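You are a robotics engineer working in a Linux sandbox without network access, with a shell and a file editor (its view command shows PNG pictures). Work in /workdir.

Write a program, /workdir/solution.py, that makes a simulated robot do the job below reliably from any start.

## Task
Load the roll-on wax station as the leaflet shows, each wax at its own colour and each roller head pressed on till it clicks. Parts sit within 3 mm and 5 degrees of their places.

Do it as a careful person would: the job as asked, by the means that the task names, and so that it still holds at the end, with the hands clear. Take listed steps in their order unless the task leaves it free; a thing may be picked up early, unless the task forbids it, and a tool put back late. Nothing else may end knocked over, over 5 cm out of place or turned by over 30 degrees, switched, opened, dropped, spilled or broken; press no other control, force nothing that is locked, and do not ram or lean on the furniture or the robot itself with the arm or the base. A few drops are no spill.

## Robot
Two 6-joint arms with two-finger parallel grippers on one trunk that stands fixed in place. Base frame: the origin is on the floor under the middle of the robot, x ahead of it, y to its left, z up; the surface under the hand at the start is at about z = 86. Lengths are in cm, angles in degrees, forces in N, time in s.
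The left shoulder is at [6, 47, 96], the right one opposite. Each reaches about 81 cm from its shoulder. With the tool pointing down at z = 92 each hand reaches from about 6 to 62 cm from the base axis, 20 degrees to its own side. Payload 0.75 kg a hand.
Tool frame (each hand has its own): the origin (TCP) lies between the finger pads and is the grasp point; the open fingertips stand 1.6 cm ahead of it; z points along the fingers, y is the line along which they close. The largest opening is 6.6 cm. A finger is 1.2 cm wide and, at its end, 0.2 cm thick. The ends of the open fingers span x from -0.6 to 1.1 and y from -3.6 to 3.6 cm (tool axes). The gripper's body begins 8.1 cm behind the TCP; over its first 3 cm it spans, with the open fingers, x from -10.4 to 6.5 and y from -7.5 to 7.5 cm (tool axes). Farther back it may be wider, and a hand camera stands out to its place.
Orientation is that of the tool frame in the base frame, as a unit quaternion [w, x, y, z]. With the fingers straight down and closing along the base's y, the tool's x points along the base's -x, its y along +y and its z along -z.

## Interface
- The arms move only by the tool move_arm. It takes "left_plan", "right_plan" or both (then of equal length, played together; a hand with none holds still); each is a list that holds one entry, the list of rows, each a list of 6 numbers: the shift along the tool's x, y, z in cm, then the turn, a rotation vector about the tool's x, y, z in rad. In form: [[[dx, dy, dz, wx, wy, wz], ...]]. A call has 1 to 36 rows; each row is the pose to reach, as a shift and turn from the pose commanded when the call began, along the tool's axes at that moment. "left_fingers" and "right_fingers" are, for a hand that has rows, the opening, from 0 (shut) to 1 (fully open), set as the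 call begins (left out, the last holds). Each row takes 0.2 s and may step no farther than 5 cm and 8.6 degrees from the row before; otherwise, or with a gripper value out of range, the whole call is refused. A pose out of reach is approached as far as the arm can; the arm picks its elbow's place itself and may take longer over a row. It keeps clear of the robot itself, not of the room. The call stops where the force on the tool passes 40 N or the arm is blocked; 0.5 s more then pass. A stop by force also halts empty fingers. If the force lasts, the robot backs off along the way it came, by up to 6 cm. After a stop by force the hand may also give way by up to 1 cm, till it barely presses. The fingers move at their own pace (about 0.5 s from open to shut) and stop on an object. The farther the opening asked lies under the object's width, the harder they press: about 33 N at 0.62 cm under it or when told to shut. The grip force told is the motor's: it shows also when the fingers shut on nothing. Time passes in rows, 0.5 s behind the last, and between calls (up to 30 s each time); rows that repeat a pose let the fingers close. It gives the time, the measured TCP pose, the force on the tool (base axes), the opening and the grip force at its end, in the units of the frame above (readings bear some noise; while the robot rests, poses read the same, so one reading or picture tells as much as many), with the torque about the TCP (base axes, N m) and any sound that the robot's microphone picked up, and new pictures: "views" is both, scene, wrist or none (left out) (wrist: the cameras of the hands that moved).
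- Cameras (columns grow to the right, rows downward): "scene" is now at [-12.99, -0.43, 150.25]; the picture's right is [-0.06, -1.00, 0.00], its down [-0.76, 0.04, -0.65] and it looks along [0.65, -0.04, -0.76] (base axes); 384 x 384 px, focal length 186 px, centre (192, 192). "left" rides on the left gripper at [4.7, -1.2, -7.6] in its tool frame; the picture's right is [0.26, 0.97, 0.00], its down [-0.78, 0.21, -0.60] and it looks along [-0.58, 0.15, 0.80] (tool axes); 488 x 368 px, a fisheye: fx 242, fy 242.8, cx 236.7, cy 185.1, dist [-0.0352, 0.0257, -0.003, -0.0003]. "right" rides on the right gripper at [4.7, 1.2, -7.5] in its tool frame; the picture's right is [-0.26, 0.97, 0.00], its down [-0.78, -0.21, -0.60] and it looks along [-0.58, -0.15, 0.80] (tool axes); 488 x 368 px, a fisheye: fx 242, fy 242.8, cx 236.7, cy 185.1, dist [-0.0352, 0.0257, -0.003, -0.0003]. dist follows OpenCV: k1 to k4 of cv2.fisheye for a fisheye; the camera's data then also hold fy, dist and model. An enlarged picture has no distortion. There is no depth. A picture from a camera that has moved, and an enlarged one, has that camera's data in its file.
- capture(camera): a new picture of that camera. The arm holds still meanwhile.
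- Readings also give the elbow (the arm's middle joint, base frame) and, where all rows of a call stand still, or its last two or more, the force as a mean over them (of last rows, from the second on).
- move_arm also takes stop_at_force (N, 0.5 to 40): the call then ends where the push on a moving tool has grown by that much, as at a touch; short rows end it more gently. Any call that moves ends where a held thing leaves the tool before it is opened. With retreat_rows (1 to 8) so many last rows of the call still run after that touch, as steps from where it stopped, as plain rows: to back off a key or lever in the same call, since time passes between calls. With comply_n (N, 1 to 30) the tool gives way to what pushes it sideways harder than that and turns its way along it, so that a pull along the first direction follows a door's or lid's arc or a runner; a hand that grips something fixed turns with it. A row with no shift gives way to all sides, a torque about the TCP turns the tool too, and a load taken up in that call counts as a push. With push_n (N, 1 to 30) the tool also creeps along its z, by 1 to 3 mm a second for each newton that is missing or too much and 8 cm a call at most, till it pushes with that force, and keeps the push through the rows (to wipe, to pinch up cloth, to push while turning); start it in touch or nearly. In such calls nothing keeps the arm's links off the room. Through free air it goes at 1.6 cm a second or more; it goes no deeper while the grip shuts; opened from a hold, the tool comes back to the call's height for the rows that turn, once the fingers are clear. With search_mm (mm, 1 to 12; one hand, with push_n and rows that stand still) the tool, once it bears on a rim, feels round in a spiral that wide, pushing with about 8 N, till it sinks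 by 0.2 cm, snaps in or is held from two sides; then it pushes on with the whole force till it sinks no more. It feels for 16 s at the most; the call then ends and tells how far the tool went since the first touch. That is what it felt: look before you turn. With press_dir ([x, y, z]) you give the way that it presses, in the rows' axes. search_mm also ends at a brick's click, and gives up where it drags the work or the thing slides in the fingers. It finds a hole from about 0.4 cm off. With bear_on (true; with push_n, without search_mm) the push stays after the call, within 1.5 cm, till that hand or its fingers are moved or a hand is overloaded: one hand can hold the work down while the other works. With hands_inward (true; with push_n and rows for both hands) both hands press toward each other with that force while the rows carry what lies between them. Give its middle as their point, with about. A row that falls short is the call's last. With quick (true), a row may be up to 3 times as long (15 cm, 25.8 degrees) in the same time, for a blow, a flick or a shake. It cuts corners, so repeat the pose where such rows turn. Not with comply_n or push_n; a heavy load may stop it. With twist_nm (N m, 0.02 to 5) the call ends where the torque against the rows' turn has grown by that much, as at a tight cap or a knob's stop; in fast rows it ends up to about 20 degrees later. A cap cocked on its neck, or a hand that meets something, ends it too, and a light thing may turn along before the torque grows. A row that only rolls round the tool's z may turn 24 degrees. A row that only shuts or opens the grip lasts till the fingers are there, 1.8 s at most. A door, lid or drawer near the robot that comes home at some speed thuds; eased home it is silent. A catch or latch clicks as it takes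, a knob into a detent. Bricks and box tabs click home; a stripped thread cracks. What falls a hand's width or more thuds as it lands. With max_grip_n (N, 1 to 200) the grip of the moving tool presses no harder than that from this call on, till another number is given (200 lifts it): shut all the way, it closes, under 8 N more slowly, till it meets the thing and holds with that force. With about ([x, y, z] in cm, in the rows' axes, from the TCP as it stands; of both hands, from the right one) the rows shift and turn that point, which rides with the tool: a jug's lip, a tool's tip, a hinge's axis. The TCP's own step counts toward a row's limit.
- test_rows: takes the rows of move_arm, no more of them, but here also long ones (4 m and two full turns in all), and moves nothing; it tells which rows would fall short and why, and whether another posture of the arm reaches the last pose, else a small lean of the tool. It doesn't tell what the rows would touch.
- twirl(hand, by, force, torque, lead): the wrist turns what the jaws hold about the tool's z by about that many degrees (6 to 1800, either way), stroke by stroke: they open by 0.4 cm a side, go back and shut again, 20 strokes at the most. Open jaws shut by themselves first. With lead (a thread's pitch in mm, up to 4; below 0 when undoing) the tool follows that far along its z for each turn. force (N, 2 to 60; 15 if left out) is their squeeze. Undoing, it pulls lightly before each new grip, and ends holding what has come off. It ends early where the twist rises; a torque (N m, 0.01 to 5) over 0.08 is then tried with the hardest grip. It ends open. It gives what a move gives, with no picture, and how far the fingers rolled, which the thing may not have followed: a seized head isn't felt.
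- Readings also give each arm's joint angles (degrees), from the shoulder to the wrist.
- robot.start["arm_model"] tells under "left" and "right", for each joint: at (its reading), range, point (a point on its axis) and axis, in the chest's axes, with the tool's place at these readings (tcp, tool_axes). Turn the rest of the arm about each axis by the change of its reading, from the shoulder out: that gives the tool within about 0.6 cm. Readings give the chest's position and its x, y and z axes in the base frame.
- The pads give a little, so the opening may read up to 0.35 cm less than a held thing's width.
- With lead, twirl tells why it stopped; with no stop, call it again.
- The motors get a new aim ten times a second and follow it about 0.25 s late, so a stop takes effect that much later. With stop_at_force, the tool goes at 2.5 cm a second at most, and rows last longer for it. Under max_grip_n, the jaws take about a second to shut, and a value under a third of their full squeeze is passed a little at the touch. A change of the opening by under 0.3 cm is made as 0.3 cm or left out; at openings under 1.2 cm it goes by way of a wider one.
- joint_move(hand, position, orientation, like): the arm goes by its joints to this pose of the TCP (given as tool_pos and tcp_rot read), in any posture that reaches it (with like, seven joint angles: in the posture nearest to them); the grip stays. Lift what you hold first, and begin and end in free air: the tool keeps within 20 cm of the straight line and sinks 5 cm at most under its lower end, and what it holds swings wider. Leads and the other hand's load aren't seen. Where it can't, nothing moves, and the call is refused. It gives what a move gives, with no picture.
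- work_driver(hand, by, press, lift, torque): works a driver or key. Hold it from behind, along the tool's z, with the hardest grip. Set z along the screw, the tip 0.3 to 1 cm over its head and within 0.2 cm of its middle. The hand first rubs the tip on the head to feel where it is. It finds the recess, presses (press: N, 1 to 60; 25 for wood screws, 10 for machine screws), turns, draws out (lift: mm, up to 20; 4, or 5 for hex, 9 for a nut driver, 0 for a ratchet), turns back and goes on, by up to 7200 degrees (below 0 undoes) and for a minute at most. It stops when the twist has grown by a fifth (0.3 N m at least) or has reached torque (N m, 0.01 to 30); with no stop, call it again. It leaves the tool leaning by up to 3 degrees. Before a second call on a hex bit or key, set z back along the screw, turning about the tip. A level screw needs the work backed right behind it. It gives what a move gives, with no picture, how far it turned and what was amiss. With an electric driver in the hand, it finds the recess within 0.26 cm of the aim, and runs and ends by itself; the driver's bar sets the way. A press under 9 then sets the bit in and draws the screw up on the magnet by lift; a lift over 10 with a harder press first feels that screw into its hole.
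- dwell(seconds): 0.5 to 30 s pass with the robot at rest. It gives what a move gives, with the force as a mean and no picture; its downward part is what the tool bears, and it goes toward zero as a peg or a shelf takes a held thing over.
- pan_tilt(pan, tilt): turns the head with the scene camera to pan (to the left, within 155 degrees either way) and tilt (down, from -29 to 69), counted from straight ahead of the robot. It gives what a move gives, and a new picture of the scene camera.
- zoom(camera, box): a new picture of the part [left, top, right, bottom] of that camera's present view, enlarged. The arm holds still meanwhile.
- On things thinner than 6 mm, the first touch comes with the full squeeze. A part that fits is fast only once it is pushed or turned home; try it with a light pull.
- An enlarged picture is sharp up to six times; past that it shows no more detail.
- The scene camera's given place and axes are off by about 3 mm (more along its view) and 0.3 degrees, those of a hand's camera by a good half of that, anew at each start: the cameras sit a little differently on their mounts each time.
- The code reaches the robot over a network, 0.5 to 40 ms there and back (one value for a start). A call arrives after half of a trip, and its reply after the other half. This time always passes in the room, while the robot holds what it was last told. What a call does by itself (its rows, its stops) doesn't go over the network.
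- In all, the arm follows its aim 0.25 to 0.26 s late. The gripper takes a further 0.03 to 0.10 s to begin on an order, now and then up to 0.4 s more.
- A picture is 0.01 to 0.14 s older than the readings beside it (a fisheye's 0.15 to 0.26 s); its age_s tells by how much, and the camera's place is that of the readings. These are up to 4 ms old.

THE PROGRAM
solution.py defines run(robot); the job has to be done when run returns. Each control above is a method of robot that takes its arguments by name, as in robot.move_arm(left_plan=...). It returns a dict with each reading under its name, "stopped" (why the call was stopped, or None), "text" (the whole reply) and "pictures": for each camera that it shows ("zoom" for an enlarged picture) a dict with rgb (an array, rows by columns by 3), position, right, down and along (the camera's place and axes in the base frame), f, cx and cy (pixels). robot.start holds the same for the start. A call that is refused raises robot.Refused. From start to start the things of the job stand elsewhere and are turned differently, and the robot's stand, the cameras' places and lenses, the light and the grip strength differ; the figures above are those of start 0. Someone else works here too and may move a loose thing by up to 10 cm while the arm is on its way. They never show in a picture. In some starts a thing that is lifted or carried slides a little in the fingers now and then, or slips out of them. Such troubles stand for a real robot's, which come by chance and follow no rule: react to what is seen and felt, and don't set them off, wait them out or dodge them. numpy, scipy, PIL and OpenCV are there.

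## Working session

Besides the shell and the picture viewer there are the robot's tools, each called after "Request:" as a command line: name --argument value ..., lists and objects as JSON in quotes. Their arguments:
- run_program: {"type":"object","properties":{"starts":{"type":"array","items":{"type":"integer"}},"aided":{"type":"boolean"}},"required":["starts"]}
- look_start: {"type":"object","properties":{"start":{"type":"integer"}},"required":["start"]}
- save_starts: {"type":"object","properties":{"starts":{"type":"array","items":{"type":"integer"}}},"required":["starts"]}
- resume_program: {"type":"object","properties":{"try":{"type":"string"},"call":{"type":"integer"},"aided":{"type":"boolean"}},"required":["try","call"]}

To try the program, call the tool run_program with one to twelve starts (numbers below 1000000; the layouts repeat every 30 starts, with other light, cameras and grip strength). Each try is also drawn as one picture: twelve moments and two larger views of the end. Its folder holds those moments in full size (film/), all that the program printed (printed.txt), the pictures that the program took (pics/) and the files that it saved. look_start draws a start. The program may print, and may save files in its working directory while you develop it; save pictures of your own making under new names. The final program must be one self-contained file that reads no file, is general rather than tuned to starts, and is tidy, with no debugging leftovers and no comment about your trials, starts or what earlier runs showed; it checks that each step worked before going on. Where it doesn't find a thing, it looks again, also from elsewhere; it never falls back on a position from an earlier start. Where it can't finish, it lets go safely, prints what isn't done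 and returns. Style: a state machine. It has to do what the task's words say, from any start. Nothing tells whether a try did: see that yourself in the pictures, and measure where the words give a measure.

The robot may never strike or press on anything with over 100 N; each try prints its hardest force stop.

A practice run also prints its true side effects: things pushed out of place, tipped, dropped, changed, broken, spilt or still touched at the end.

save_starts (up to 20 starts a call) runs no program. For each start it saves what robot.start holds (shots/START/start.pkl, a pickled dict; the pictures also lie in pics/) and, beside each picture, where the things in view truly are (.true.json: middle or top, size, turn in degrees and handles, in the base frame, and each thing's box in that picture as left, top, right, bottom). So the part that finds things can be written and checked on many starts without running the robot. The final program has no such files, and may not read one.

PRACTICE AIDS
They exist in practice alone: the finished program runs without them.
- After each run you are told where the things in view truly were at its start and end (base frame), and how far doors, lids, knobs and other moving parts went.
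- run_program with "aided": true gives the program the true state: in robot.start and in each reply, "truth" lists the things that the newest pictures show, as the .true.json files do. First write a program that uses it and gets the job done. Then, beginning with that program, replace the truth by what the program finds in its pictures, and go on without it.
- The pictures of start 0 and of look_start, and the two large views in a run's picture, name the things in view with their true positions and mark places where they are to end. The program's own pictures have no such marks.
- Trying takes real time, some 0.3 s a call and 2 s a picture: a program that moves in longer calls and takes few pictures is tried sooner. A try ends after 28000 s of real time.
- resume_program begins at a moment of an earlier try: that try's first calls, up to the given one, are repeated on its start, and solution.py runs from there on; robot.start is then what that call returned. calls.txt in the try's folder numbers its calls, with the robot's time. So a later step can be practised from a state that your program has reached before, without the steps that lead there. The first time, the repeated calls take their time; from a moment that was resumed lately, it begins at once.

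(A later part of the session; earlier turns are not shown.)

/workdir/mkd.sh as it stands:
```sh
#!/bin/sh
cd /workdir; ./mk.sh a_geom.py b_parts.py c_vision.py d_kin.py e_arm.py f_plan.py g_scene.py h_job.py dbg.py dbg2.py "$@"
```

```bash
cd /workdir/dev; cat e_arm.py f_plan.py
```

```text
# ---------------------------------------------------------------- the arm

FULL_OPENING = 6.6
FRICTION = np.array([0.12, 0.6, 0.45, 0.2, 0.22, 0.12])     # how far each joint trails its aim
SAG = np.array([0.0, -0.3, -0.15, 0.0, 0.0, 0.0])           # its aim less its reading, apart from that


class Trouble(Exception):
    """A step didn't work out; the table has to be looked over again."""


def camera_pose(picture):
    u, _, v = np.linalg.svd(np.c_[picture["right"], picture["down"], picture["along"]])
    return pose(u @ v, picture["position"])


def eased(steps):
    """Shares of a way that starts and ends gently and takes about that many full steps."""
    count = int(np.ceil(1.4 * steps + 0.5))
    return (1 - np.cos(np.pi * np.arange(1, count + 1) / count)) / 2


def line(A, B, step=2.5):
    """Poses along the straight way from A to B."""
    distance, angle = gap(A, B)
    return np.array([A @ from_vector(share * to_vector(inv(A) @ B)) for share in eased(max(distance / step, angle / 5))])


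def swung(shoulder, A, B, shares=None):
    """Poses on the way from A to B with all joints turning evenly; without shares, one for each row."""
    qa, qb = joints_for(shoulder, np.array([A, B]))
    if shares is None:
        close = swung(shoulder, A, B, np.linspace(0, 1, 21))
        shares = eased(20 * max(max(distance / 2.5, angle / 5.5) for distance, angle in map(gap, close[:-1], close[1:])))
    return linkage(shoulder, qa + shares[:, None] * (qb - qa))[0]


def lifted(shoulder, T, cloud, heights):
    """A tool pose raised by each of the heights. To stay in reach, it leans about the lowest point of the cloud."""
    pivot = np.r_[T[:2, 3], apply(T, cloud[0])[:, 2].min()]
    axis = unit(np.cross(UP, shoulder - pivot))
    leans = np.array([from_vector(np.r_[0, 0, 0, axis * angle]) for angle in np.radians(np.arange(0, 40, 0.5))])
    poses = np.array([shift(z=height) for height in heights])[:, None] @ shift(*pivot) @ leans @ shift(*-pivot) @ T
    too_far = np.linalg.norm(wrist_offset(shoulder, poses), axis=-1) > LONGEST_SPAN + 0.5
    too_bent = joints_for(shoulder, poses)[..., 4] > JOINT_HIGH[4] + 3
    return poses[np.arange(len(poses)), (too_far | too_bent).argmin(1)]


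class Arm:
    """One arm. Its moves are given in true poses; it makes up for friction and for what the joints misread."""

    def __init__(self, robot, side):
        start = robot.start
        self.robot, self.side = robot, side
        self.shoulder = np.array(start["arm_model"][side]["point"][1]) + start["chest position"]
        self.sightings, self.friction = [], FRICTION.copy()
        self.tool = Frame(np.eye(4), name=side)
        self.fingers = [Frame(np.eye(4), parent=self.tool) for _ in range(2)]
        self.links = [Frame(np.eye(4), [Hull(box((-4.5, 4.5), (-4.5, 4.5), (-4, FOREARM + 3)))]) for _ in range(2)]
        self.hold = Frame(shift(*PAD), parent=self.tool)      # what is held rides on this, and may slide with it
        self.lens = start["pictures"][side]
        self.camera = Frame(inv(self.pose_in(start)) @ camera_pose(self.lens), parent=self.tool)
        self.tool.shape = [Hull(corners, 0.5) for corners in housing_corners(self.camera.T[1, 3])]
        self.note(start)
        self.aim = self.q + SAG
        self.load = None

    def pose_in(self, reply):
        w, x, y, z = reply[self.side + "_tcp_rot"]
        return pose(Rotation.from_quat([x, y, z, w]).as_matrix(), reply[self.side + "_tool_pos"])

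    def note(self, reply):
        self.reply = reply
        self.q = joints_for(self.shoulder, self.pose_in(reply))
        self.opening = reply[self.side + "_grip_width"]
        self.force = np.array(reply[self.side + "_contact_force"])
        self.tool.T, _, joints = linkage(self.shoulder, self.q + self.misreading(self.q))
        for link, near, far in zip(self.links, joints[1:], joints[2:]):
            link.T = pose(Rotation.align_vectors([far - near], [UP])[0].as_matrix(), near)
        for finger, side in zip(self.fingers, (1, -1)):
            finger.shape = [Hull(finger_corners(side, self.opening), 0.12)]

    def misreading(self, q):
        """True less read joint angles near the posture q, from where the cameras found the tool."""
        if not self.sightings:
            return np.zeros(6)
        postures, errors = (np.array(column) for column in zip(*self.sightings[-60:]))

        def smooth(at):
            weights = 1 / (20.0 ** 2 + ((postures - at)[:, :5] ** 2).sum(1)) ** 2
            return weights @ errors / weights.sum()
        nearness = np.exp(-((postures[-1] - q)[:5] ** 2).sum() ** 2 / 25.0 ** 4)
        return smooth(q) + nearness * (errors[-1] - smooth(postures[-1]))

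    def sighted(self):
        """Takes the tool's frame, just fitted to pictures, as its true pose."""
        self.sightings.append((self.q, joints_for(self.shoulder, self.tool.T) - self.q))

    def send(self, aims, opening=None):
        """Plays aims for the joints as rows."""
        options = {} if opening is None else {self.side + "_fingers": min(1.0, opening / FULL_OPENING)}
        for k in range(0, len(aims), 36):
            back = inv(linkage(self.shoulder, self.aim)[0])
            rows = [to_vector(back @ T).tolist() for T in linkage(self.shoulder, np.array(aims[k:k + 36]))[0]]
            self.note(self.robot.move_arm(**{self.side + "_plan": [rows]}, **options))
            self.aim = aims[k:k + 36][-1].copy()
            if self.reply["stopped"]:
                self.aim = self.q + SAG
                raise Trouble(f"the {self.side} arm stopped: {self.reply['stopped']}")

    def follow(self, poses, opening=None, rest=0, free=True):
        """Moves the tool along poses. In free air, what it misses by tells where the aim really is."""
        aims, ways, last = [], np.zeros(6), self.q
        for true in joints_for(self.shoulder, np.array(poses)):
            q = true - self.misreading(true - self.misreading(true))
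            moving = np.abs(q - last) > 0.05
            ways, last = np.where(moving, np.sign(q - last), ways), np.where(moving, q, last)
            aims.append(q + SAG + ways * self.friction)
        self.send(aims + aims[-1:] * rest, opening)
        if free:
            miss = (self.q - q) * np.abs(ways)
            self.aim += 0.7 * miss
            self.friction = np.clip(self.friction - 0.08 * ways * miss, 0.4 * FRICTION, 1.8 * FRICTION)

    def go(self, T, step=2.5, **options):
        self.follow(line(self.tool.T, T, step), **options)

    def steer(self, T):
        """Adds what the tool misses a pose by to its aim. In contact, that builds up the push."""
        self.send([self.aim + joints_for(self.shoulder, T) - joints_for(self.shoulder, self.tool.T)])

    def tool_for(self, T):
        """The tool's pose that brings its load to T."""
        return T @ inv(self.load.world) @ self.tool.T

    def set_fingers(self, opening, rows=3):
        self.send([self.aim] * rows, opening)

    def take(self, part):
        """Counts a part as held; the closing fingers have centred and squared it."""
        relative = inv(self.tool.T) @ part.world
        across = relative[:3, np.abs(relative[1, :3]).argmax()]
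        square = Rotation.align_vectors([[0, np.sign(across[1]), 0]], [across])[0].as_matrix()
        self.hold.T = shift(*PAD)
        part.parent, part.T, self.load = self.hold, pose(square) @ shift(*-PAD) @ relative, part
        part.T[1, 3] = 0.0

    def cloud(self, opening=0.0):
        """Points on the hand and its load, with the margins that they keep."""
        cloud = hand_cloud(self, max(self.opening, opening))
        return with_load(cloud, self.load, inv(self.tool.T) @ self.load.world) if self.load else cloud

    def travel(self, room, target, opening=None):
        """Goes toward the target, and stops above it where the room gets narrow."""
        poses = room.route(self, self.cloud(opening or 0.0), self.tool.T, target)
        if poses is None:
            raise Trouble(f"no free way for the {self.side} arm")
        self.follow(poses, opening, rest=1)

    def descend(self, target, step=1.2, **options):
        """Lines up above the target, then comes down to it."""
        height = max(0.0, self.tool.T[2, 3] - target[2, 3])
        way = lifted(self.shoulder, target, self.cloud(), height * np.r_[1, 1 - eased(height / step)])
        self.follow([*line(self.tool.T, way[0], 1.0), *way[1:]], **options)

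    def rise(self, height):
        self.follow(lifted(self.shoulder, self.tool.T, self.cloud(), height * eased(height / 1.5)), rest=1)


# ---------------------------------------------------------------- things, and the room between them

HALF_TURN = pose(rot("z", 180))
STANCES = {"upright": np.eye(3), "flat": rot("x", 90), "on edge": rot("y", 90), "upside down": rot("x", 180)}


class Thing(Frame):
    """The dock, the tray or a part. A part that is seated rides on what carries it."""

    def __init__(self, kind, colour=""):
        super().__init__(np.eye(4), SHAPES[kind](colour), name=f"{colour} {kind}".strip())
        self.kind, self.colour, self.size = kind, colour, np.array(SIZES[kind])
        self.bulk = np.array(box(*[(-s / 2, s / 2) for s in self.size[:2]], (0, self.size[2])))
        self.located = False
        self.last_seen = None       # where its middle was when it went missing
        self.home = None            # of a seated part: its proper pose on what carries it

    @property
    def corners(self):
        return apply(self.world, self.bulk)

    @property
    def middle(self):
        return self.corners.mean(0)

    @property
    def upright(self):
        return self.world[2, 2] > 0.9

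    @property
    def raised(self):
        return self.corners[:, 2].min() > TRAY_FLOOR + 0.5

    def resting(self, R):
        """Its pose when turned by R, with its middle over the origin and its lowest point at height 0."""
        corners = self.bulk @ R.T
        return pose(R, -np.r_[corners[:, :2].mean(0), corners[:, 2].min()])

    def own(self, sigma):
        """A spread that is given along the room's axes, along its own."""
        return (sigma.reshape(2, 3) @ np.abs(self.world[:3, :3])).ravel()


def fill(corners, step):
    """Points over the faces of a cell with eight corners."""
    cell = np.reshape(corners, (2, 2, 2, 3))
    shares = [np.linspace(0, 1, int(np.linalg.norm(np.diff(cell, axis=k), axis=-1).max() / step) + 2) for k in range(3)]
    grid = np.stack(np.meshgrid(*shares), -1).reshape(-1, 3)
    grid = grid[((grid == 0) | (grid == 1)).any(1)]
    return np.einsum("ni,nj,nk,ijkc->nc", *[np.c_[1 - u, u] for u in grid.T], cell)


def hand_cloud(arm, opening):
    """Points on a hand, and for each the index of the margin that it keeps."""
    fingers = np.concatenate([fill(finger_corners(s, opening)[k:k + 8], step)
                              for s in (1, -1) for k, step in ((0, 0.9), (4, 1.8), (8, 1.8))])
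    body = np.concatenate([fill(corners, 2.0) for corners in housing_corners(arm.camera.T[1, 3])])
    return np.r_[fingers, body], np.r_[np.where(fingers[:, 2] > -1.5, 0, 1), np.full(len(body), 2)]


def with_load(cloud, part, place_in_hand):
    points = apply(place_in_hand, fill(part.bulk, 1.0))
    return np.r_[cloud[0], points], np.r_[cloud[1], np.ones(len(points), int)]


class Room:
    """Height maps of all that stands on the table, widened and raised by growing margins. The last is for travel."""

    MARGINS = ((0.2, 0.1), (0.55, 0.25), (1.0, 0.8), (1.9, 1.6), (2.4, 3.0))
    CELL, CORNER, CELLS = 0.125, np.array([-10.0, -80.0]), np.array([760, 1360])

    def __init__(self, dock, tray, parts):
        blocks = [thing.corners for thing in [dock] + parts]
        front, back = tray.corners[:, 0].min(), max(tray.corners[:, 0].max(), dock.corners[:, 0].max())
        blocks.append(box((back + 1.5, 85), (-80, 90), [TABLE + 6]))                          # low things behind the work
        blocks.append(box((back + 12, 85), (-80, 90), [TABLE + 25]))                          # tall things farther back
        blocks.append(box((front - 1, 85), (dock.corners[:, 1].max() + 4, 90), [TABLE + 27]))  # the leaflet
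        self.maps = np.empty((len(self.MARGINS), *self.CELLS), np.float32)
        for heights, (wider, higher) in zip(self.maps, self.MARGINS):
            heights[:] = TABLE + higher
            self.draw(heights, tray.corners, wider, higher)
            inner = tray.size[:2] / 2 - 0.6 - wider
            self.draw(heights, apply(tray.T, box(*np.outer(inner, (-1, 1)), [TRAY_FLOOR - TABLE])), 0, higher)
            for corners in sorted(map(np.array, blocks), key=lambda c: c[:, 2].max()):
                self.draw(heights, corners, wider, higher)

    def draw(self, heights, corners, wider, higher):
        loop = cv2.convexHull(np.round((corners[:, :2] - self.CORNER) / self.CELL).astype(np.int32)[:, ::-1].copy())
        top = float(corners[:, 2].max() + higher)
        cv2.fillConvexPoly(heights, loop, top)
        cv2.polylines(heights, [loop], True, top, max(1, round(2 * wider / self.CELL)))

    def height(self, points, margin):
        cells = np.clip(np.round((points[..., :2] - self.CORNER) / self.CELL).astype(int), 0, self.CELLS - 1)
        return self.maps[margin, cells[..., 0], cells[..., 1]]

    def free(self, arm, cloud, poses, more=0):
        """Whether a cloud and the forearm behind it are clear of everything, at each of the tool poses."""
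        points, margins = cloud[0], np.minimum(cloud[1] + more, len(self.MARGINS) - 1)
        elbow, wrist = linkage(arm.shoulder, joints_for(arm.shoulder, poses))[2][2:4]
        forearm = np.linspace(elbow, wrist, 12) - 4.5 * UP
        free = (forearm[..., 2] > self.height(forearm, 3)).all(0)
        for k in range(0, len(poses), 500):
            at = points @ np.swapaxes(poses[k:k + 500, :3, :3], 1, 2) + poses[k:k + 500, None, :3, 3]
            free[k:k + 500] &= (at[..., 2] > self.height(at, margins)).all(1)
        return free

    def route(self, arm, cloud, start, target):
        """Tool poses up, across and down toward the target, no higher than is needed. None if there is no way."""
        heights, wide = np.arange(0, 30, 0.5), len(self.MARGINS)
        legs = [lifted(arm.shoulder, T, cloud, heights) for T in (start, target)]
        tops = []
        for leg, T in zip(legs, (start, target)):
            upright = np.abs(leg[:, :3, :3] - T[:3, :3]).max((1, 2)) < 0.02
            within_reach = np.linalg.norm(wrist_offset(arm.shoulder, leg), axis=-1) < LONGEST_SPAN + 0.6
            tops.append(np.argmin(np.r_[within_reach & (upright | self.free(arm, cloud, leg)), False]) - 1)
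        if min(tops) < 0:
            return None
        lows = [apply(T, cloud[0])[:, 2].min() for T in (start, target)]
        for level in np.arange(min(lows), TABLE + 34, 1.0):
            up, down = (min(top, np.searchsorted(heights, level - low)) for top, low in zip(tops, lows))
            if self.free(arm, cloud, swung(arm.shoulder, legs[0][up], legs[1][down], np.linspace(0, 1, 50)), wide).all():
                break
        else:
            return None
        stop = heights[self.free(arm, cloud, legs[1][:down + 1], wide).argmax()]
        rise, fall = heights[up], heights[down] - stop
        return [*lifted(arm.shoulder, start, cloud, rise * eased(rise / 1.8)),
                *swung(arm.shoulder, legs[0][up], legs[1][down]),
                *lifted(arm.shoulder, target, cloud, stop + fall * (1 - eased(fall / 1.8)))]


# ---------------------------------------------------------------- choosing grips and moves

GRIP_HEIGHTS = {"heater": (7.9, 8.7), "refill": (9.4, 9.8), "head": (0.95,), "cover": (1.3, 1.8)}
STOP_COST = 4.0                                 # of setting a part down on the way

# take and put are tool poses in the part's frame; they differ where a small part may settle by itself.
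Grip = namedtuple("Grip", "take put width opening cost fitting")
Move = namedtuple("Move", "cost arm part grip goal final")


def grips_for(part):
    """All grips on a part. Those across its thin side, with the camera low, are fit for assembling."""
    grips = []
    heights = GRIP_HEIGHTS[part.kind]
    for axis, aside, base in ((1, 1.4, 0.0), (0, 0.35, 9.0 if part.kind == "heater" else 1.0)):
        ways = [(0, heights[0], 1.4, 0), (0, heights[-1], 0.9, 2), (aside, heights[-1], 0.9, 4), (-aside, heights[-1], 0.9, 4)]
        for (offset, height, spare, cost), angle, roll in product(ways, range(-140, 141, 10), (0, 180)):
            settles = part.size[2] < 5 and axis == 0 and abs(angle) % 90 in (40, 50, 60)
            take, put = (pose(turn("z", 90 * (1 - axis)) @ turn("y", 180 - a) @ turn("z", roll),
                              (*np.roll([offset, 0], 1 - axis), height)) @ shift(*-PAD)
                         for a in (angle, angle - 15 * settles * np.sign(angle)))
            fitting = axis == 1 and offset == 0 and 0.1 < -take[2, 0] < 0.7 and take[2, 2] < 0
            width = part.size[axis]
            grips.append(Grip(take, put, width, min(FULL_OPENING, width + spare), base + cost, fitting))
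    return grips


def present_grip(arm):
    tool = inv(arm.load.world) @ arm.tool.T
    return Grip(tool, tool, arm.opening, min(FULL_OPENING, arm.opening + 1.2), 0.0, False)


class Planner:
    """Finds the next move of a part: to its seat, or to a stop on the way where a hand takes it anew."""

    def __init__(self, scene, part):
        self.scene, self.part, self.room = scene, part, scene.room(without=part)
        holders = [arm for arm in scene.arms if arm.load is part]
        self.arms = holders or scene.arms
        self.grips = [present_grip(*holders)] if holders else grips_for(part)
        self.take, self.put, _, self.openings, self.grip_costs, self.fitting = map(np.array, zip(*self.grips))
        self.clouds = {(arm, opening): hand_cloud(arm, opening) for arm in self.arms for opening in set(self.openings)}
        self.start = np.zeros((1, 1)) if holders else self.costs(part.world[None], self.take, True)[0] + self.grip_costs

    def costs(self, places, grips, wanted, rise=4.0):
        """The cost of each wanted grip by (place, arm, grip); infinite where it can't be had."""
        costs = np.full((len(places), len(self.arms), len(grips)), np.inf, np.float32)
        slopes = np.einsum("pi,gij->pgj", places[:, 2, :3], grips[:, :3, :3])
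        steep = (slopes[..., 2] < -0.6) & (np.abs(slopes[..., 1]) < 0.45)
        for k, arm in enumerate(self.arms):
            p, g = np.nonzero(steep & np.broadcast_to(wanted, costs.shape[1:])[k])
            poses = places[p] @ grips[g]
            cost = np.maximum(strain(arm.shoulder, poses), strain(arm.shoulder, shift(z=rise) @ poses))
            cost += ((np.degrees(np.arcsin(-slopes[p, g, 0])) - 18) / 35) ** 2
            for opening, (more, penalty) in product(set(self.openings), ((0, np.inf), (1, 1.5))):
                on = np.isfinite(cost) & (self.openings[g] == opening)
                cost[on] += np.where(self.room.free(arm, self.clouds[arm, opening], poses[on], more), 0, penalty)
            costs[p, k, g] = cost
        return costs

    def spots(self):
        """Free places on the tray or the table, in the stances that lead to standing upright, and their costs."""
        part, tray = self.part, self.scene.tray.corners
        front = tray[:, 0].min()
        centres = np.array(list(product(np.arange(front + 2, tray[:, 0].max(), 1.8),
                                        np.arange(tray[:, 1].min() + 4, self.scene.dock.T[1, 3] + 8, 2.5), [0])))
        away = 0.03 * np.linalg.norm(centres[:, :2] - part.middle[:2], axis=1)
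        hidden = self.scene.hidden(centres + (TRAY_FLOOR + part.size[2] - 1) * UP, part)
        axis = "y" if abs(part.world[2, 0]) > 0.7 else "x"
        places, costs = [], []
        for angle, yaw in product([0] if part.upright else [0, 90, -90], range(0, 360, 30)):
            rest = part.resting(rot("z", yaw) @ rot(axis, angle))
            footprints = centres[:, None] + apply(rest, fill(part.bulk, 1.0))
            floors = self.room.height(footprints, 1) - Room.MARGINS[1][1]
            level = (floors.max(1) < TRAY_FLOOR + 0.1) & (np.ptp(floors, axis=1) < 0.1) & (footprints[..., 0].min(1) > front)
            cramped = sum(self.room.height(footprints, margin).max(1) > TABLE + 3 for margin in (2, 3))
            off_tray = (floors[:, 0] < TRAY_FLOOR - 0.1) * (8 if part.kind == "cover" else 2)
            places += [shift(*p) @ rest for p in (centres + floors[:, :1] * UP)[level]]
            costs += list((1.5 * cramped + off_tray + away + 2 * hidden)[level])
        return np.reshape(places, (-1, 4, 4)), np.array(costs)

    def first_move(self, places, costs, final):
        """The cheapest move from where the part is that has a free way, given what each grip costs from a place on."""
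        total = costs + self.start
        for index in np.argsort(total, axis=None)[:30]:
            place, k, g = np.unravel_index(index, total.shape)
            if np.isinf(total[place, k, g]):
                break
            arm, grip = self.arms[k], self.grips[g]
            cloud = with_load(self.clouds[arm, grip.opening], self.part, inv(grip.take))
            if self.room.route(arm, cloud, self.part.world @ grip.take, places[place] @ grip.put) is not None:
                return Move(total[place, k, g], arm, self.part, grip, places[place], final)
        return None

    def to_seat(self, seat, rise, stops=3):
        places = np.array([seat, seat @ HALF_TURN])
        costs = self.costs(places, self.put, self.fitting, rise)
        best = self.first_move(places, costs, True)
        spots = None
        for count in range(1, stops + 1):
            if best and best.cost < (STOP_COST + 3) * count:
                break
            spots, spot_costs = self.spots() if spots is None else (spots, spot_costs)
            onward = costs.min(0, initial=np.inf) + self.grip_costs
            values = (self.costs(spots, self.take, np.isfinite(onward)) + onward).min((1, 2)) + spot_costs + STOP_COST
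            places, values = spots[np.isfinite(values)], values[np.isfinite(values)]
            costs = self.costs(places, self.put, np.isfinite(self.start) | (self.grip_costs <= 1)) + values[:, None, None]
            move = self.first_move(places, costs, False)
            best = move if move and (not best or move.cost < best.cost) else best
        return best

    def aside(self, avoid):
        """A move to a place far from the point to avoid."""
        places, costs = self.spots()
        distance = np.linalg.norm(places[:, :2, 3] - avoid[:2], axis=1)
        costs = np.where(distance > 8, costs + 10 * ramp(-distance, -18, -8), np.inf)
        return self.first_move(places, self.costs(places, self.put, np.isfinite(self.start)) + costs[:, None, None], False)
```

```bash
cd /workdir/dev; cat g_scene.py dbg.py dbg2.py rp.py
```

```text
# ---------------------------------------------------------------- keeping track of the table

ORDER = ("heater", "refill", "head", "cover")
# Heights of a part's underside in the frame of what carries it: at the first touch, at the mouth, and at rest.
FIRST_TOUCH = {"heater": 3.4, "refill": 9.8, "head": 11.18, "cover": 2.8}
MOUTH = {"heater": 3.4, "refill": 9.8, "head": 11.18, "cover": 1.57}
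SEAT = {"heater": 1.42, "refill": 1.58, "head": 10.35, "cover": 0.45}
COUNTER = np.array([(18.0, -52.0), (62.0, 58.0)])       # the part of it that the hands reach
STANDING = spread(0.25, 0.25, 0.02, 0.2, 0.2, 3.0)
FIRM = spread(0.1, 0.1, 0.01, 0.05, 0.05, 0.4)
SETTLING = spread(0.2, 0.2, 0.4, 0.8, 0.8, 2.0)
NESTED = spread(0.06, 0.06, 0.05, 0.4, 0.4, 0.8)
IN_HAND = spread(0.2, 0.04, 0.2, 0.6, 2.5, 0.6)
TOOL = spread(0.3, 0.3, 0.3, 0.7, 0.7, 0.7)


def shown(counts):
    """Whether the counts of edge points (found and due, by view) show a thing: all together, or clearly in one view."""
    found, due = counts.T
    return found.sum() > 0.6 * due.sum() + 8 or (found > 0.7 * due + 8).any()


def belied(counts):
    """Whether a thing should show but doesn't."""
    found, due = counts.sum(0)
    return found < 0.55 * due - 8 and not shown(counts)


class Scene:
    """The arms, the things on the table, and the looking that keeps their poses true."""

    def __init__(self, robot):
        self.robot = robot
        self.arms = [Arm(robot, side) for side in ("left", "right")]
        self.lens = robot.pan_tilt(pan=4, tilt=40)["pictures"]["scene"]
        self.camera = Frame(camera_pose(self.lens))
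        self.dock, self.tray = Thing("dock"), Thing("tray")
        self.parts = [Thing(kind, colour if kind in ("refill", "head") else "")
                      for kind in ("refill", "heater", "head", "cover") for colour in COLOURS]
        self.stacks = [[self.dock] for _ in COLOURS]

    @property
    def things(self):
        return [thing for thing in [self.dock, self.tray] + self.parts
                if thing.located and (self.dock.located or not thing.rides_on(self.dock))]

    @property
    def loose(self):
        return [part for part in self.parts if part.located and part.parent is None]

    @property
    def missing(self):
        return [thing for thing in [self.dock, self.tray] + self.parts if not thing.located]

    def room(self, without=None):
        held = [arm.load for arm in self.arms]
        return Room(self.dock, self.tray, [part for part in self.parts if part.located and part not in held + [without]])

    def hidden(self, points, without):
        eye = self.camera.T[:3, 3]
        return np.any([thing.hides(eye, points) for thing in self.things if thing is not without], axis=0)

    def next_kind(self, bay):
        return (ORDER + (None,))[len(self.stacks[bay]) - 1]

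    def suits(self, part, bay):
        return part.kind == self.next_kind(bay) and part.colour in ("", COLOURS[bay])

    def seat(self, bay, heights=SEAT):
        """The pose of a bay's next part, at one of the heights of its kind."""
        kind = self.next_kind(bay)
        across = ((bay - 1) * BAY_PITCH, BAY_Y) if kind == "heater" else (0, 0)
        return self.stacks[bay][-1].world @ shift(*across, heights[kind])

    def adopt_seated(self):
        """Counts loose parts that sit in their places as assembled."""
        for part, bay in product(self.loose, range(3)):
            if self.suits(part, bay):
                seat = min(self.seat(bay), self.seat(bay) @ HALF_TURN, key=lambda T: gap(T, part.world)[1])
                distance, angle = gap(seat, part.world)
                if distance < 0.27 and angle < 4.5:
                    part.parent = self.stacks[bay][-1]
                    part.T = part.home = inv(part.parent.world) @ seat
                    self.stacks[bay].append(part)

    def lose(self, thing):
        thing.attach(None)
        thing.located, thing.last_seen = False, thing.middle
        for stack in self.stacks:
            if stack[-1] is thing and thing is not self.dock:
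                stack.pop()

    def prior(self, thing):
        if thing.rides_on(self.dock) and thing is not self.dock:
            return thing.home, NESTED
        return thing.T.copy(), thing.own(SETTLING if thing.raised else STANDING if thing.kind in ORDER else FIRM)

    # ---- pictures

    def view(self, picture, camera):
        return View(picture, camera, [frame for arm in self.arms for frame in [arm.tool, *arm.fingers, *arm.links]])

    def zoom(self, points, arm=None):
        """An enlarged view of the points, from the scene camera or from a hand."""
        name, lens, camera, least = (arm.side, arm.lens, arm.camera, 220) if arm else ("scene", self.lens, self.camera, 64)
        whole = View(lens, camera)
        pixels = whole.pixels(np.array(points))
        low, high = pixels.min(0), pixels.max(0)
        side = min(max(least, 1.15 * (high - low).max()), whole.size.min())
        corner = np.clip((low + high - side) / 2, 0, whole.size - side)
        reply = self.robot.zoom(camera=name, box=np.r_[corner, corner + side].round().astype(int).tolist())
        return self.view(reply["pictures"]["zoom"], camera)

    def strips(self, area, width):
        """Views of the scene camera that cover an area in strips."""
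        (near, right), (far, left) = area
        cuts = np.linspace(right, left, int((left - right) / width) + 2)
        return [self.zoom(box((near, far), ys, [TABLE]) + box([far - 4], ys, [TABLE + 12])).frozen()
                for ys in zip(cuts, cuts[1:])]

    @staticmethod
    def area(points, margin):
        points = np.reshape(points, (-1, 3))[:, :2]
        return np.clip([points.min(0) - margin, points.max(0) + margin], *COUNTER)

    def look(self, arm, points, movers, doubt=1.0):
        """Finds the tool, its load and the movers anew. Returns each thing's count of edge points."""
        views = [self.zoom(points, arm), self.zoom(points)]
        things, load = self.things, arm.load
        fixed = [thing for thing in things if thing is not load]
        priors = {**{thing: self.prior(thing) for thing in movers}, arm.tool: (arm.tool.T.copy(), doubt * TOOL)}
        if doubt > 0.5:
            sweep(views, fixed + arm.fingers, things, arm.tool, doubt * TOOL, (8, 4), 600)
        for part in set(movers) & set(self.loose):
            sweep(views, [part], things, part, priors[part][1], (8, 4), 300)
        for slack, count in ((1, 400), (5, 2000)):
            if load:
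                priors[arm.hold] = arm.hold.T.copy(), IN_HAND * (slack, 1, slack, 1, slack, 1)
                sweep(views, [load], things, arm.hold, priors[arm.hold][1], (8, 4), count)
            tally = refine(views, things + arm.fingers, things, priors, (6, 4, 3))
            if not load or shown(tally[load]):
                break
        arm.sighted()
        return tally

    def check(self):
        """Looks whether all is where it was, and counts what isn't as missing. Returns whether all was."""
        things = self.things
        views = self.strips(self.area([thing.corners for thing in things], 1), 28)
        movers = [thing for thing in things if thing.parent is None]
        tally = refine(views, things, things, {thing: self.prior(thing) for thing in movers})
        gone = [thing for thing in movers if belied(tally[thing])]
        for thing in gone:
            self.lose(thing)
        return not gone

    # ---- searching

    def park(self, arms):
        for arm in arms:
            target = tool_down((24, 38 if arm.side == "left" else -38, TABLE + 31), 0, 0)
            if gap(arm.tool.T, target)[0] < 4:
                continue
            if arm.sightings:
                arm.travel(self.room(), target)
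            else:
                arm.rise(max(0.0, target[2, 3] - arm.tool.T[2, 3]))
                arm.follow(swung(arm.shoulder, arm.tool.T, target))

    def calibrate_mount(self, arm, view):
        """The hand's camera sits a little off its given place; the fingers in its picture tell how far."""
        fingers = Frame(np.eye(4), [Hull(finger_corners(s, arm.opening, False)) for s in (1, -1)], arm.tool)
        given, sigma = arm.camera.T.copy(), spread(0.15, 0.15, 0.2, 0.2, 0.2, 0.2)
        sweep([view], [fingers], [], arm.camera, 1.3 * sigma, (4, 2), 500)
        refine([view], [fingers], [], {arm.camera: (given, sigma)}, (5, 3))

    def look_down(self, arm, point):
        """A view from high above the point. It also shows how far the arm's readings are off."""
        self.park([other for other in self.arms if other is not arm])
        way = unit((point - arm.shoulder) * (1, 1, 0))
        stands = np.array([tool_down(np.r_[point[:2], TABLE + 24] - back * way, np.degrees(np.arctan2(way[1], way[0])), 6)
                           for back in range(6, 45)])
        arm.travel(self.room(), stands[(strain(arm.shoulder, stands) < 3).argmax()], FULL_OPENING)
        picture = self.robot.capture(camera=arm.side)["pictures"][arm.side]
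        view, things, read = self.view(picture, arm.camera), self.things, arm.tool.T.copy()
        sigma = 2 * TOOL if arm.sightings else spread(1.2, 1.2, 1, 3, 3, 3)
        if not arm.sightings:
            self.calibrate_mount(arm, View(picture, arm.camera))
        for part in (1, 0.5):
            sweep([view], things, things, arm.tool, part * sigma, (10, 5, 3), 3000)
        tally = refine([view], things, things, {arm.tool: (read, 1.6 * sigma)})
        arm.sighted()
        return view.frozen()

    def floor(self, points):
        heights = np.full(len(points), TABLE)
        for base, top in ((self.tray, TRAY_FLOOR), (self.dock, TABLE + self.dock.size[2])):
            if base.located:
                heights[(np.abs(apply(inv(base.T), points)[:, :2]) < base.size[:2] / 2).all(1)] = top
        return heights

    def hits(self, views, thing, area):
        """Poses in the area at which the thing may rest, the likeliest first."""
        masks = [view.unexplained(self.things) for view in views]
        step = 0.3 + thing.size.max() / 40
        stances = list(STANCES.values())[:{"dock": 1, "tray": 1, "head": 4}.get(thing.kind, 3)]
        rests = []
        for stance in stances:
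            radius = np.linalg.norm(apply(thing.resting(stance), thing.bulk)[:, :2], axis=1).max()
            period = 180 if abs(stance[2, 2]) > 0.5 and thing.kind != "dock" else 360
            rests += [thing.resting(rot("z", yaw) @ stance) for yaw in np.arange(0, period, np.degrees(1.3 * step / radius))]
        grid, hits = step * np.array(list(product(range(-10, 10), range(-10, 10), [0]))), []
        for x, y in product(*[np.arange(low, high, 20 * step) + 10 * step for low, high in area.T]):
            places = grid + (x, y, 0)
            places[:, 2] = self.floor(places)
            pixels = [view.pixels(places + UP) for view in views]
            near = [k for k, view in enumerate(views) if view.inside(pixels[k]).any()]
            if not near or thing.colour and max(look_up(views[k].cue(thing.colour) * masks[k], pixels[k]).max() for k in near) < 0.6:
                continue
            for rest in rests:
                thing.T = shift(x, y, TABLE) @ rest
                scores = scan([views[k] for k in near], [masks[k] for k in near], thing, places - (x, y, TABLE), 0.6 * step)
                hits.append((scores.max(), shift(*places[scores.argmax()]) @ rest))
        return [T for _, T in sorted(hits, key=lambda hit: -hit[0])]

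    def collides(self, thing):
        points = 0.7 * apply(thing.world, fill(thing.bulk, 1.0)) + 0.3 * thing.middle
        return any(other.shape[0].hull.distance(apply(inv(other.world), points)).min() < -0.1
                   for other in self.things if other.kind in ORDER and not other.rides_on(thing))

    def find(self, views, thing, hits):
        """Fits a thing at the best of the hits and at the seats that it suits, and keeps the best fit if it is good."""
        tries = []
        for thing.T in hits:
            if len(tries) < 6 and all(distance > 1.5 or 25 < angle < 155 for distance, angle in (gap(thing.T, T) for T in tries)):
                tries += [] if self.collides(thing) else [thing.T]
        if thing.last_seen is not None:
            tries += [self.seat(bay, heights) for bay in range(3) if self.suits(thing, bay) for heights in (SEAT, MOUTH)]
        bodies = [thing] + [part for part in self.parts if part.rides_on(thing) and part is not thing]
        blockers, best = self.things + bodies, (0, None)
        for thing.T in tries:
            sigma = thing.own(SETTLING if thing.raised else spread(0.4, 0.4, 0.03, 0.2, 0.2, 40 / thing.size.max()))
            sweep(views, bodies, blockers, thing, sigma, (4, 2), 200)
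            counts = refine(views, bodies, blockers, {thing: (thing.T.copy(), sigma)}, (4, 3))[thing]
            merit = np.maximum(counts[:, 0] - 0.5 * counts[:, 1], -0.1 * counts[:, 1]).sum()
            if merit > best[0] and shown(counts) and not self.collides(thing):
                best = merit, thing.T
        if best[0] > 0:
            thing.T, thing.located = best[1], True

    def find_missing(self, views, kinds):
        hits = {}
        for thing in self.missing:
            if thing.kind in kinds:
                if thing.name not in hits:
                    hits[thing.name] = self.hits(views, thing, self.search_area(thing))
                self.find(views, thing, hits[thing.name])

    def search_area(self, thing):
        if thing.kind not in ORDER:
            return COUNTER
        places = [part.last_seen for part in self.missing if part.name == thing.name and part.last_seen is not None]
        return self.area(places, 16) if places else self.area(self.tray.corners, 0)

    def search(self):
        """Looks for all that is missing: from the scene camera, then from above with the hands."""
        self.park(self.arms)
        if not (self.dock.located and self.tray.located):
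            self.find_missing(self.strips(COUNTER, 40), ("dock", "tray"))
        areas = [self.search_area(part) for part in self.missing]
        if not (self.dock.located and self.tray.located and areas):
            return
        views = self.strips(np.array([np.min(areas, (0, 1)), np.max(areas, (0, 1))]), 24)
        self.find_missing(views, ("refill", "heater"))
        if not any(arm.sightings for arm in self.arms):
            self.level_camera(views + [self.zoom(self.dock.corners)])
        for aside in (0, 10):
            if self.missing:
                middle = np.r_[self.search_area(self.missing[0]).mean(0), TABLE]
                views += [self.look_down(arm, middle + (aside, 9 * np.sign(arm.shoulder[1]), 0)) for arm in self.arms[::-1]]
                self.find_missing(views, ORDER)

    def level_camera(self, views):
        """Corrects the scene camera's pose by the known sizes of the things on the level table."""
        things = self.things
        priors = {thing: (thing.T.copy(), thing.own(spread(1, 1, 0.01, 0.05, 0.05, 3))) for thing in things}
        refine(views, things, things, {**priors, self.camera: (self.camera.T.copy(), spread(0.3, 0.3, 0.5, 0.35, 0.35, 0.35))})
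import pickle,sys,json,time
sys.path.insert(0,'/workdir')
from tools import mont
np.set_printoptions(formatter={'float':lambda x:f'{x:.2f}'.rstrip('0').rstrip('.').replace('-0.','-.').replace('0.','.',1 if abs(x)<1 else 0) or '0'},linewidth=200)
def wdiff(A,B): return np.r_[B[:3,3]-A[:3,3], np.degrees(Rotation.from_matrix(B[:3,:3]@A[:3,:3].T).as_rotvec())]
def overlay(view,bodies,blockers,k=2):
    im=cv2.resize(view.rgb[...,::-1].clip(0,255).astype(np.uint8),None,fx=k,fy=k,interpolation=cv2.INTER_CUBIC)
    e=Edges(view,bodies,blockers)
    for p in e.pixels: cv2.circle(im,tuple(np.round(((p+.5)*k-.5)*8).astype(int)),int(4*k),(0,0,255),-1,cv2.LINE_AA,3)
    return im
def tcol(n): return 'honey' if 'honey' in n or 'yellow' in n else 'rose' if 'rose' in n or 'pink' in n else 'azulene'
def truth_things(things):
    out=[]
    for t in things:
        n=t['name']
        if 'size' not in t: continue
        k='dock' if 'dock' in n else 'tray' if 'parts tray' in n else 'heater' if 'cartridge' in n else 'refill' if 'refill' in n else 'head' if 'roller head' in n else 'cover' if 'dust' in n else None
        if k is None: continue
        R=rot('z',t['yaw'])@rot('x',t['tilt'])
        f=Thing(k,tcol(n) if k in('refill','head') else ''); f.T=pose(R,t['centre'])@shift(0,0,-t['size'][2]/2); f.t=t; f.located=True
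        if k=='tray': f.T[2,3]=TABLE
        out.append(f)
    return out
LOOKS=[]; COUNT=[0]
def trace(tag,st,arm,views=None,priors=None,tally=None):
    t=arm.reply['time_s']
    if views is None: print(f'{t:.0f} {tag} {arm.side} w {arm.opening:.2f} F {arm.force} {arm.reply.get("sound") or ""}'); return
    n=COUNT[0]; COUNT[0]+=1
    s=f'{t:.0f} {tag}#{n} {arm.side} mis {arm.sightings[-1][1] if arm.sightings else ""} all {sum(tally.values()).astype(int)}'
    for f,(T,sg) in priors.items():
        v=to_vector(inv(T)@f.T); body=arm.load if f is arm.hold else arm.fingers[0] if f is arm.tool else f
        s+=f' | {"hold" if f is arm.hold else f.name} {v[:3]}{np.degrees(v[3:]).round(1)} {tally.get(body,np.zeros(2)).astype(int)}'
    print(s)
    ims=[overlay(v,st.things+arm.fingers,st.blockers,1) for v in views]
    h=max(i.shape[0] for i in ims); cv2.imwrite(f'look{n:03d}.jpg',np.hstack([np.pad(i,((0,h-i.shape[0]),(0,0),(0,0))) for i in ims]),[1,92])
def from_truth(st):
    B=truth_things(st.robot.start['truth'])
    st.dock=[b for b in B if b.kind=='dock'][0]; st.tray=[b for b in B if b.kind=='tray'][0]; st.parts=[b for b in B if b.kind in ORDER]
    for a in st.arms: st.park(a)
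    V=[st.zoom('scene',st.lens,st.camera,b.corners,64) for b in (st.dock,st.tray)]
    T0=st.camera.T.copy(); sweep(V,B,B,st.camera,spread(.3,.3,.4,.3,.3,.3),(5,3),600)
    t=refine(V,B,B,{st.camera:(T0,spread(.3,.3,.5,.4,.4,.4)),**{b:(b.T.copy(),spread(.04,.04,.02,.05,.05,.4)) for b in B}})
    print('scene',wdiff(T0,st.camera.T),sum(t.values()))
import traceback,builtins
TR=open('trace.txt','w'); NOW=[0,time.time()]
def tr(*a): print(f'{NOW[0]:.0f}',*a,file=TR,flush=True)
def cs(c): return '+'.join(f'{f:.0f}/{d:.0f}' for f,d in c)
class Rec:
    def __init__(s,robot): s.r=robot; s.start=robot.start; s.Refused=robot.Refused; s.log=[('start',s.strip(robot.start))]; s.keys=set(s.start)
    def strip(s,r): return {k:({c:{a:b for a,b in p.items() if a!='rgb'} for c,p in v.items()} if k=='pictures' else v) for k,v in r.items()}
    def __getattr__(s,n):
        def f(**k):
            r=getattr(s.r,n)(**k); s.log.append((n,s.strip(r))); NOW[0]=r.get('time_s',NOW[0])
            new={k:v for k,v in r.items() if k not in s.keys and 'joints allow' not in k and k not in('stopped','text')}
            if new or r.get('stopped'): tr('REPLY',len(s.log)-1,r.get('stopped'),new)
            return r
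        return f
    def save(s): pickle.dump(s.log,open('log.pkl','wb'))
LAST={}; LASTS={}
_refine=refine
def refine(views,bodies,blockers,priors,*a):
    t=_refine(views,bodies,blockers,priors,*a); LAST.update(views=views,priors=priors,tally=t); return t
def wrap(cls,name,after):
    f=getattr(cls,name)
    def g(self,*a,**k):
        r=f(self,*a,**k); after(self,r,*a,**k); return r
    setattr(cls,name,g)
def save_views(sc,views,tag):
    n=COUNT[0]; COUNT[0]+=1
    ims=[overlay(v,sc.things,sc.things,1) for v in views]; h=max(i.shape[0] for i in ims)
    cv2.imwrite(f'look{n:03d}.jpg',np.hstack([np.pad(i,((0,h-i.shape[0]),(0,0),(0,0))) for i in ims]),[1,88]); return f'{tag}#{n}'
def a_look(sc,t,arm,points,movers,doubt=1):
    s=f"  {save_views(sc,LAST['views'],'look')} {arm.side[0]} mis {arm.sightings[-1][1].round(1)} all {cs(sum(t.values()))}"
    for f,(T,sg) in LAST['priors'].items():
        v=to_vector(inv(T)@f.T); body=arm.load if f is arm.hold else arm.fingers[0] if f is arm.tool else f
        s+=f' | {"hold" if f is arm.hold else "tool" if f is arm.tool else f.kind} {v[:3]}{np.degrees(v[3:]).round(1)} {cs(t[body]) if body in t else ""}'
    s+=''.join(f' BELIED {b.name} {cs(t[b])}' for b in sc.things if belied(t[b]) and b.kind!='tray' and b.home is None)
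    tr(s)
wrap(Scene,'look',a_look)
wrap(Scene,'look_down',lambda sc,v,arm,p:tr(' ',save_views(sc,[v],'down'),arm.side,arm.sightings[-1][1].round(1),cs(sum(LAST['tally'].values()))))
wrap(Scene,'check',lambda sc,ok:tr(' ',save_views(sc,LAST['views'],'check'),ok,' '.join(f"{b.name[:1]}{b.kind[:4]}:{c.sum(0)[0]:.0f}/{c.sum(0)[1]:.0f}" for b,c in LAST['tally'].items() if c.sum(0)[0]<.7*c.sum(0)[1])))
wrap(Scene,'find_missing',lambda sc,r,views,kinds:tr(' ',save_views(sc,views,'find'),kinds,'missing',[t.name for t in sc.missing if t.kind in kinds]))
wrap(Scene,'lose',lambda sc,r,t:tr('  LOST',t.name,t.last_seen))
def a_find(sc,r,views,t,hits):
    if t.located and t.last_seen is not None: tr('  FOUND',t.name,t.middle,'up',t.world[2,:3])
wrap(Scene,'find',a_find)
JOB=[None]
def a_contact(tag):
    def f(arm,r,*a,**k):
        j=JOB[0]
        if arm.load and j.move.final and (tag=='steer' or k.get('free') is False):
            tr('   ',tag,wdiff(j.over_seat(MOUTH),arm.load.world),'F',arm.force,'w',arm.opening)
    return f
wrap(Arm,'go',a_contact('go')); wrap(Arm,'steer',a_contact('steer'))
def a_choose(j,ok,kind):
    m=j.move
    if ok: tr('MOVE',m.part.name,m.part.middle,m.arm.side,'final' if m.final else 'to',m.goal[:3,3],f'tilt {np.degrees(np.arcsin(-(m.part.world@m.grip.take)[2,0])):.0f} w {m.grip.width} cost {m.cost:.1f} call {len(j.robot.log)-1} real {time.time()-NOW[1]:.0f}')
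wrap(Job,'choose_move',a_choose)
def state_logger(name):
    f=getattr(Job,name)
    def g(self):
        tr(name.upper())
        try: return f(self)
        except Exception as e: tr('TROUBLE',repr(e)); raise
    setattr(Job,name,g)
for n in 'search pick set_down enter lower press release recover finish'.split(): state_logger(n)
def run(robot):
    robot=Rec(robot)
    try:
        JOB[0]=Job(robot); JOB[0].run()
    finally: robot.save(); print(f'real {time.time()-NOW[1]:.0f} s, moves {JOB[0].moves}, troubles {JOB[0].troubles}')
import glob,os
for f in 'a_geom.py b_parts.py c_vision.py d_kin.py e_arm.py f_plan.py g_scene.py dbg.py'.split()+(['h_job.py'] if 'class Job' in open('/workdir/dev/h_job.py').read() else []): exec(compile(open('/workdir/dev/'+f).read(),f,'exec'))
from layouts import things as true_list
class Done(BaseException): pass
class Replay:
    Refused=KeyError
    def __init__(s,run):
        s.dir=glob.glob(f'/workdir/runs/{run}')[0]; s.log=pickle.load(open(s.dir+'/log.pkl','rb')); s.k=1; s.n=int(s.dir.split('start')[-1])
        files=sorted([f for f in glob.glob(s.dir+'/pics/*.png') if not os.path.basename(f).startswith('000')],key=lambda f:int(os.path.basename(f).split('_')[0]))
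        s.start=s.log[0][1]
        for c,p in s.start['pictures'].items(): p['rgb']=cv2.imread(f'{s.dir}/pics/000_{c}.png')[...,::-1]
        for n,r in s.log[1:]:
            for c,p in r.get('pictures',{}).items(): p['file']=files.pop(0) if files else None
    def next(s,n):
        if n=='move_arm' and (s.k>=len(s.log) or s.log[s.k][0]!=n): return s.last
        while s.k<len(s.log) and s.log[s.k][0]!=n:
            if s.log[s.k][0]=='move_arm' and getattr(s,'scene',None):
                for a in s.scene.arms: a.note(s.log[s.k][1])
            s.k+=1
        if s.k>=len(s.log): raise Done
        r=s.log[s.k][1]; s.k+=1
        if n=='move_arm': s.last=r
        return {**r,'pictures':{c:{**p,'rgb':cv2.imread(p['file'])[...,::-1]} for c,p in r.get('pictures',{}).items()}}
    def __getattr__(s,n):
        if n in('scene','last'): raise AttributeError
        return lambda **k:s.next(n)
def errors(sc,n):
    B=truth_things(true_list(n%30)); pairs=[]
    for t in sc.things:
        b=min([b for b in B if b.name==t.name],key=lambda b:np.linalg.norm(b.middle-t.middle)); pairs.append((t,b)); B.remove(b)
    P=np.array([t.middle for t,b in pairs]); Q=np.array([b.middle for t,b in pairs]); d=np.median(P-Q,0); out=[]
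    for t,b in pairs:
        ang=min(gap(b.T,t.world)[1],gap(b.T@HALF_TURN,t.world)[1] if t.kind!='dock' else 999); out.append((t.name,np.linalg.norm((t.middle-b.middle-d)),ang))
    return d,out
```

```bash
cd /workdir; ./mkd.sh; tail -c 600 solution.py
```

```text
1f} call {len(j.robot.log)-1} real {time.time()-NOW[1]:.0f}')
wrap(Job,'choose_move',a_choose)
def state_logger(name):
    f=getattr(Job,name)
    def g(self):
        tr(name.upper())
        try: return f(self)
        except Exception as e: tr('TROUBLE',repr(e)); raise
    setattr(Job,name,g)
for n in 'search pick set_down enter lower press release recover finish'.split(): state_logger(n)
def run(robot):
    robot=Rec(robot)
    try:
        JOB[0]=Job(robot); JOB[0].run()
    finally: robot.save(); print(f'real {time.time()-NOW[1]:.0f} s, moves {JOB[0].moves}, troubles {JOB[0].troubles}')
```

Request:
run_program --starts '[1,3]'

```text
start 1: the program ran to its end; ended at 28 s after 11 calls; force stops 0; side effects: none; picture: runs/014_start1/film.png
truly, at the start (base frame, cm): wax heater dock middle [42.1, 28.5, 87.7], turned -101.0 degrees; cartridge heater middle [46.0, 8.4, 91.3], turned -115.0 degrees; honey wax refill middle [39.0, -12.5, 92.0], turned -92.0 degrees; dust cover middle [32.9, -22.1, 87.7], turned -92.0 degrees; cartridge heater middle [45.9, -2.9, 91.3], turned -92.0 degrees; rose wax refill middle [39.7, 7.1, 92.0], turned -92.0 degrees; dust cover middle [39.2, -19.5, 87.7], turned 168.0 degrees; cartridge heater middle [45.5, -12.7, 91.3], turned -92.0 degrees; azulene wax refill middle [39.2, -5.0, 92.0], turned -141.0 degrees; dust cover middle [43.0, -24.7, 87.7], turned -7.0 degrees; yellow roller head middle [33.3, -2.5, 87.8], turned -92.0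 degrees; pink roller head middle [32.9, -12.2, 87.8], turned -92.0 degrees; blue roller head middle [33.6, 7.3, 87.8], turned -92.0 degrees; waxing parts tray middle [39.7, -7.6, 86.4], turned -92.0 degrees; practice pad middle [59.5, 10.0, 87.1], turned -90.0 degrees; open clay mask tub middle [58.0, 32.0, 87.5], turned -90.0 degrees
truly, at the end (base frame, cm): wax heater dock middle [42.1, 28.5, 87.7], turned -101.0 degrees; cartridge heater middle [46.0, 8.4, 91.3], turned -115.0 degrees; honey wax refill middle [39.0, -12.5, 92.0], turned -92.0 degrees; dust cover middle [32.9, -22.1, 87.7], turned -92.0 degrees; cartridge heater middle [45.9, -2.9, 91.3], turned -92.0 degrees; rose wax refill middle [39.7, 7.1, 92.0], turned -92.0 degrees; dust cover middle [39.2, -19.5, 87.7], turned 168.0 degrees; cartridge heater middle [45.5, -12.7, 91.3], turned -92.0 degrees; azulene wax refill middle [39.2, -5.0, 92.0], turned -141.0 degrees; dust cover middle [43.0, -24.7, 87.7], turned -7.0 degrees; yellow roller head middle [33.3, -2.5, 87.8], turned -92.0 degrees; pink roller head middle [32.9, -12.2, 87.8], turned -92.0 degrees; blue roller head middle [33.6, 7.3, 87.8], turned -92.0 degrees; wax station leaflet middle [38.7, 72.7, 99.3], turned -92.0 degrees
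truly, parts that move: palettes drawer slides from 0 (shut) to 308 (open) mm: 0 at the start, 0 to 0 on the way, 0 at the end
Not done: honey heater, honey refill, honey head, honey cover, rose heater, rose refill, rose head, rose cover, azulene heater, azulene refill, azulene head, azulene cover
real 35 s, moves 0, troubles 0

start 3: the program ran to its end; ended at 913 s after 562 calls; force stops 0; side effects: none; picture: runs/014_start3/film.png
truly, at the start (base frame, cm): wax heater dock middle [37.3, 30.7, 87.7], turned -96.0 degrees; cartridge heater middle [43.8, 9.3, 91.3], turned -87.0 degrees; honey wax refill middle [38.5, -8.5, 92.0], turned -90.0 degrees; dust cover middle [34.2, -22.1, 87.7], turned -73.0 degrees; cartridge heater middle [44.4, -0.5, 91.3], turned -87.0 degrees; rose wax refill middle [37.0, 4.5, 92.0], turned -5.0 degrees; dust cover middle [39.5, -20.4, 87.7], turned -87.0 degrees; cartridge heater middle [44.9, -10.3, 91.3], turned -87.0 degrees; azulene wax refill middle [37.9, -0.9, 92.0], turned -87.0 degrees; dust cover middle [45.7, -20.1, 87.7], turned -87.0 degrees; yellow roller head middle [30.9, -3.3, 87.5], turned 102.0 degrees; pink roller head middle [33.1, -13.2, 87.5], turned -143.0 degrees; blue roller head middle [31.2, 8.6, 87.8], turned -87.0 degrees; waxing parts tray middle [38.7, -5.7, 86.4], turned -87.0 degrees; practice pad middle [59.5, -11.0, 87.1], turned -90.0 degrees; palettes drawer middle [45.4, -1.0, 74.2], slid to 0.0 (shut 0.0, open 30.8)
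truly, at the end (base frame, cm): wax heater dock middle [37.3, 30.7, 87.7], turned -96.0 degrees; cartridge heater middle [37.4, 22.6, 92.3], turned -96.0 degrees; honey wax refill middle [39.1, 38.6, 94.6], turned 84.0 degrees; dust cover middle [39.1, 38.6, 101.1], turned 84.0 degrees; cartridge heater middle [38.2, 30.5, 92.3], turned -96.0 degrees; rose wax refill middle [38.2, 30.5, 94.6], turned -96.0 degrees; dust cover middle [38.3, 30.5, 101.1], turned -96.0 degrees; cartridge heater middle [39.1, 38.6, 92.3], turned 84.0 degrees; azulene wax refill middle [37.5, 22.5, 94.6], turned -97.0 degrees; dust cover middle [37.4, 22.5, 101.1], turned -96.0 degrees; yellow roller head middle [39.1, 38.6, 100.8], turned -97.0 degrees; pink roller head middle [38.2, 30.5, 100.8], turned 84.0 degrees; blue roller head middle [37.5, 22.5, 100.8], turned -96.0 degrees; wax station leaflet middle [37.6, 68.8, 99.3], turned -87.0 degrees
truly, parts that move: palettes drawer slides from 0 (shut) to 308 (open) mm: 0 at the start, 0 to 0 on the way, 0 at the end; sachets drawer slides from 0 (shut) to 308 (open) mm: 0 at the start, 0 to 0 on the way, 0 at the end; bench scale tare button slides from 0 (shut) to 2 (open) mm: -0 at the start, -0 to -0 on the way, -0 at the end; lash cases drawer slides from 0 (shut) to 308 (open) mm: 0 at the start, 0 to 0 on the way, 0 at the end
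The wax station is loaded.
real 1108 s, moves 20, troubles 0
```

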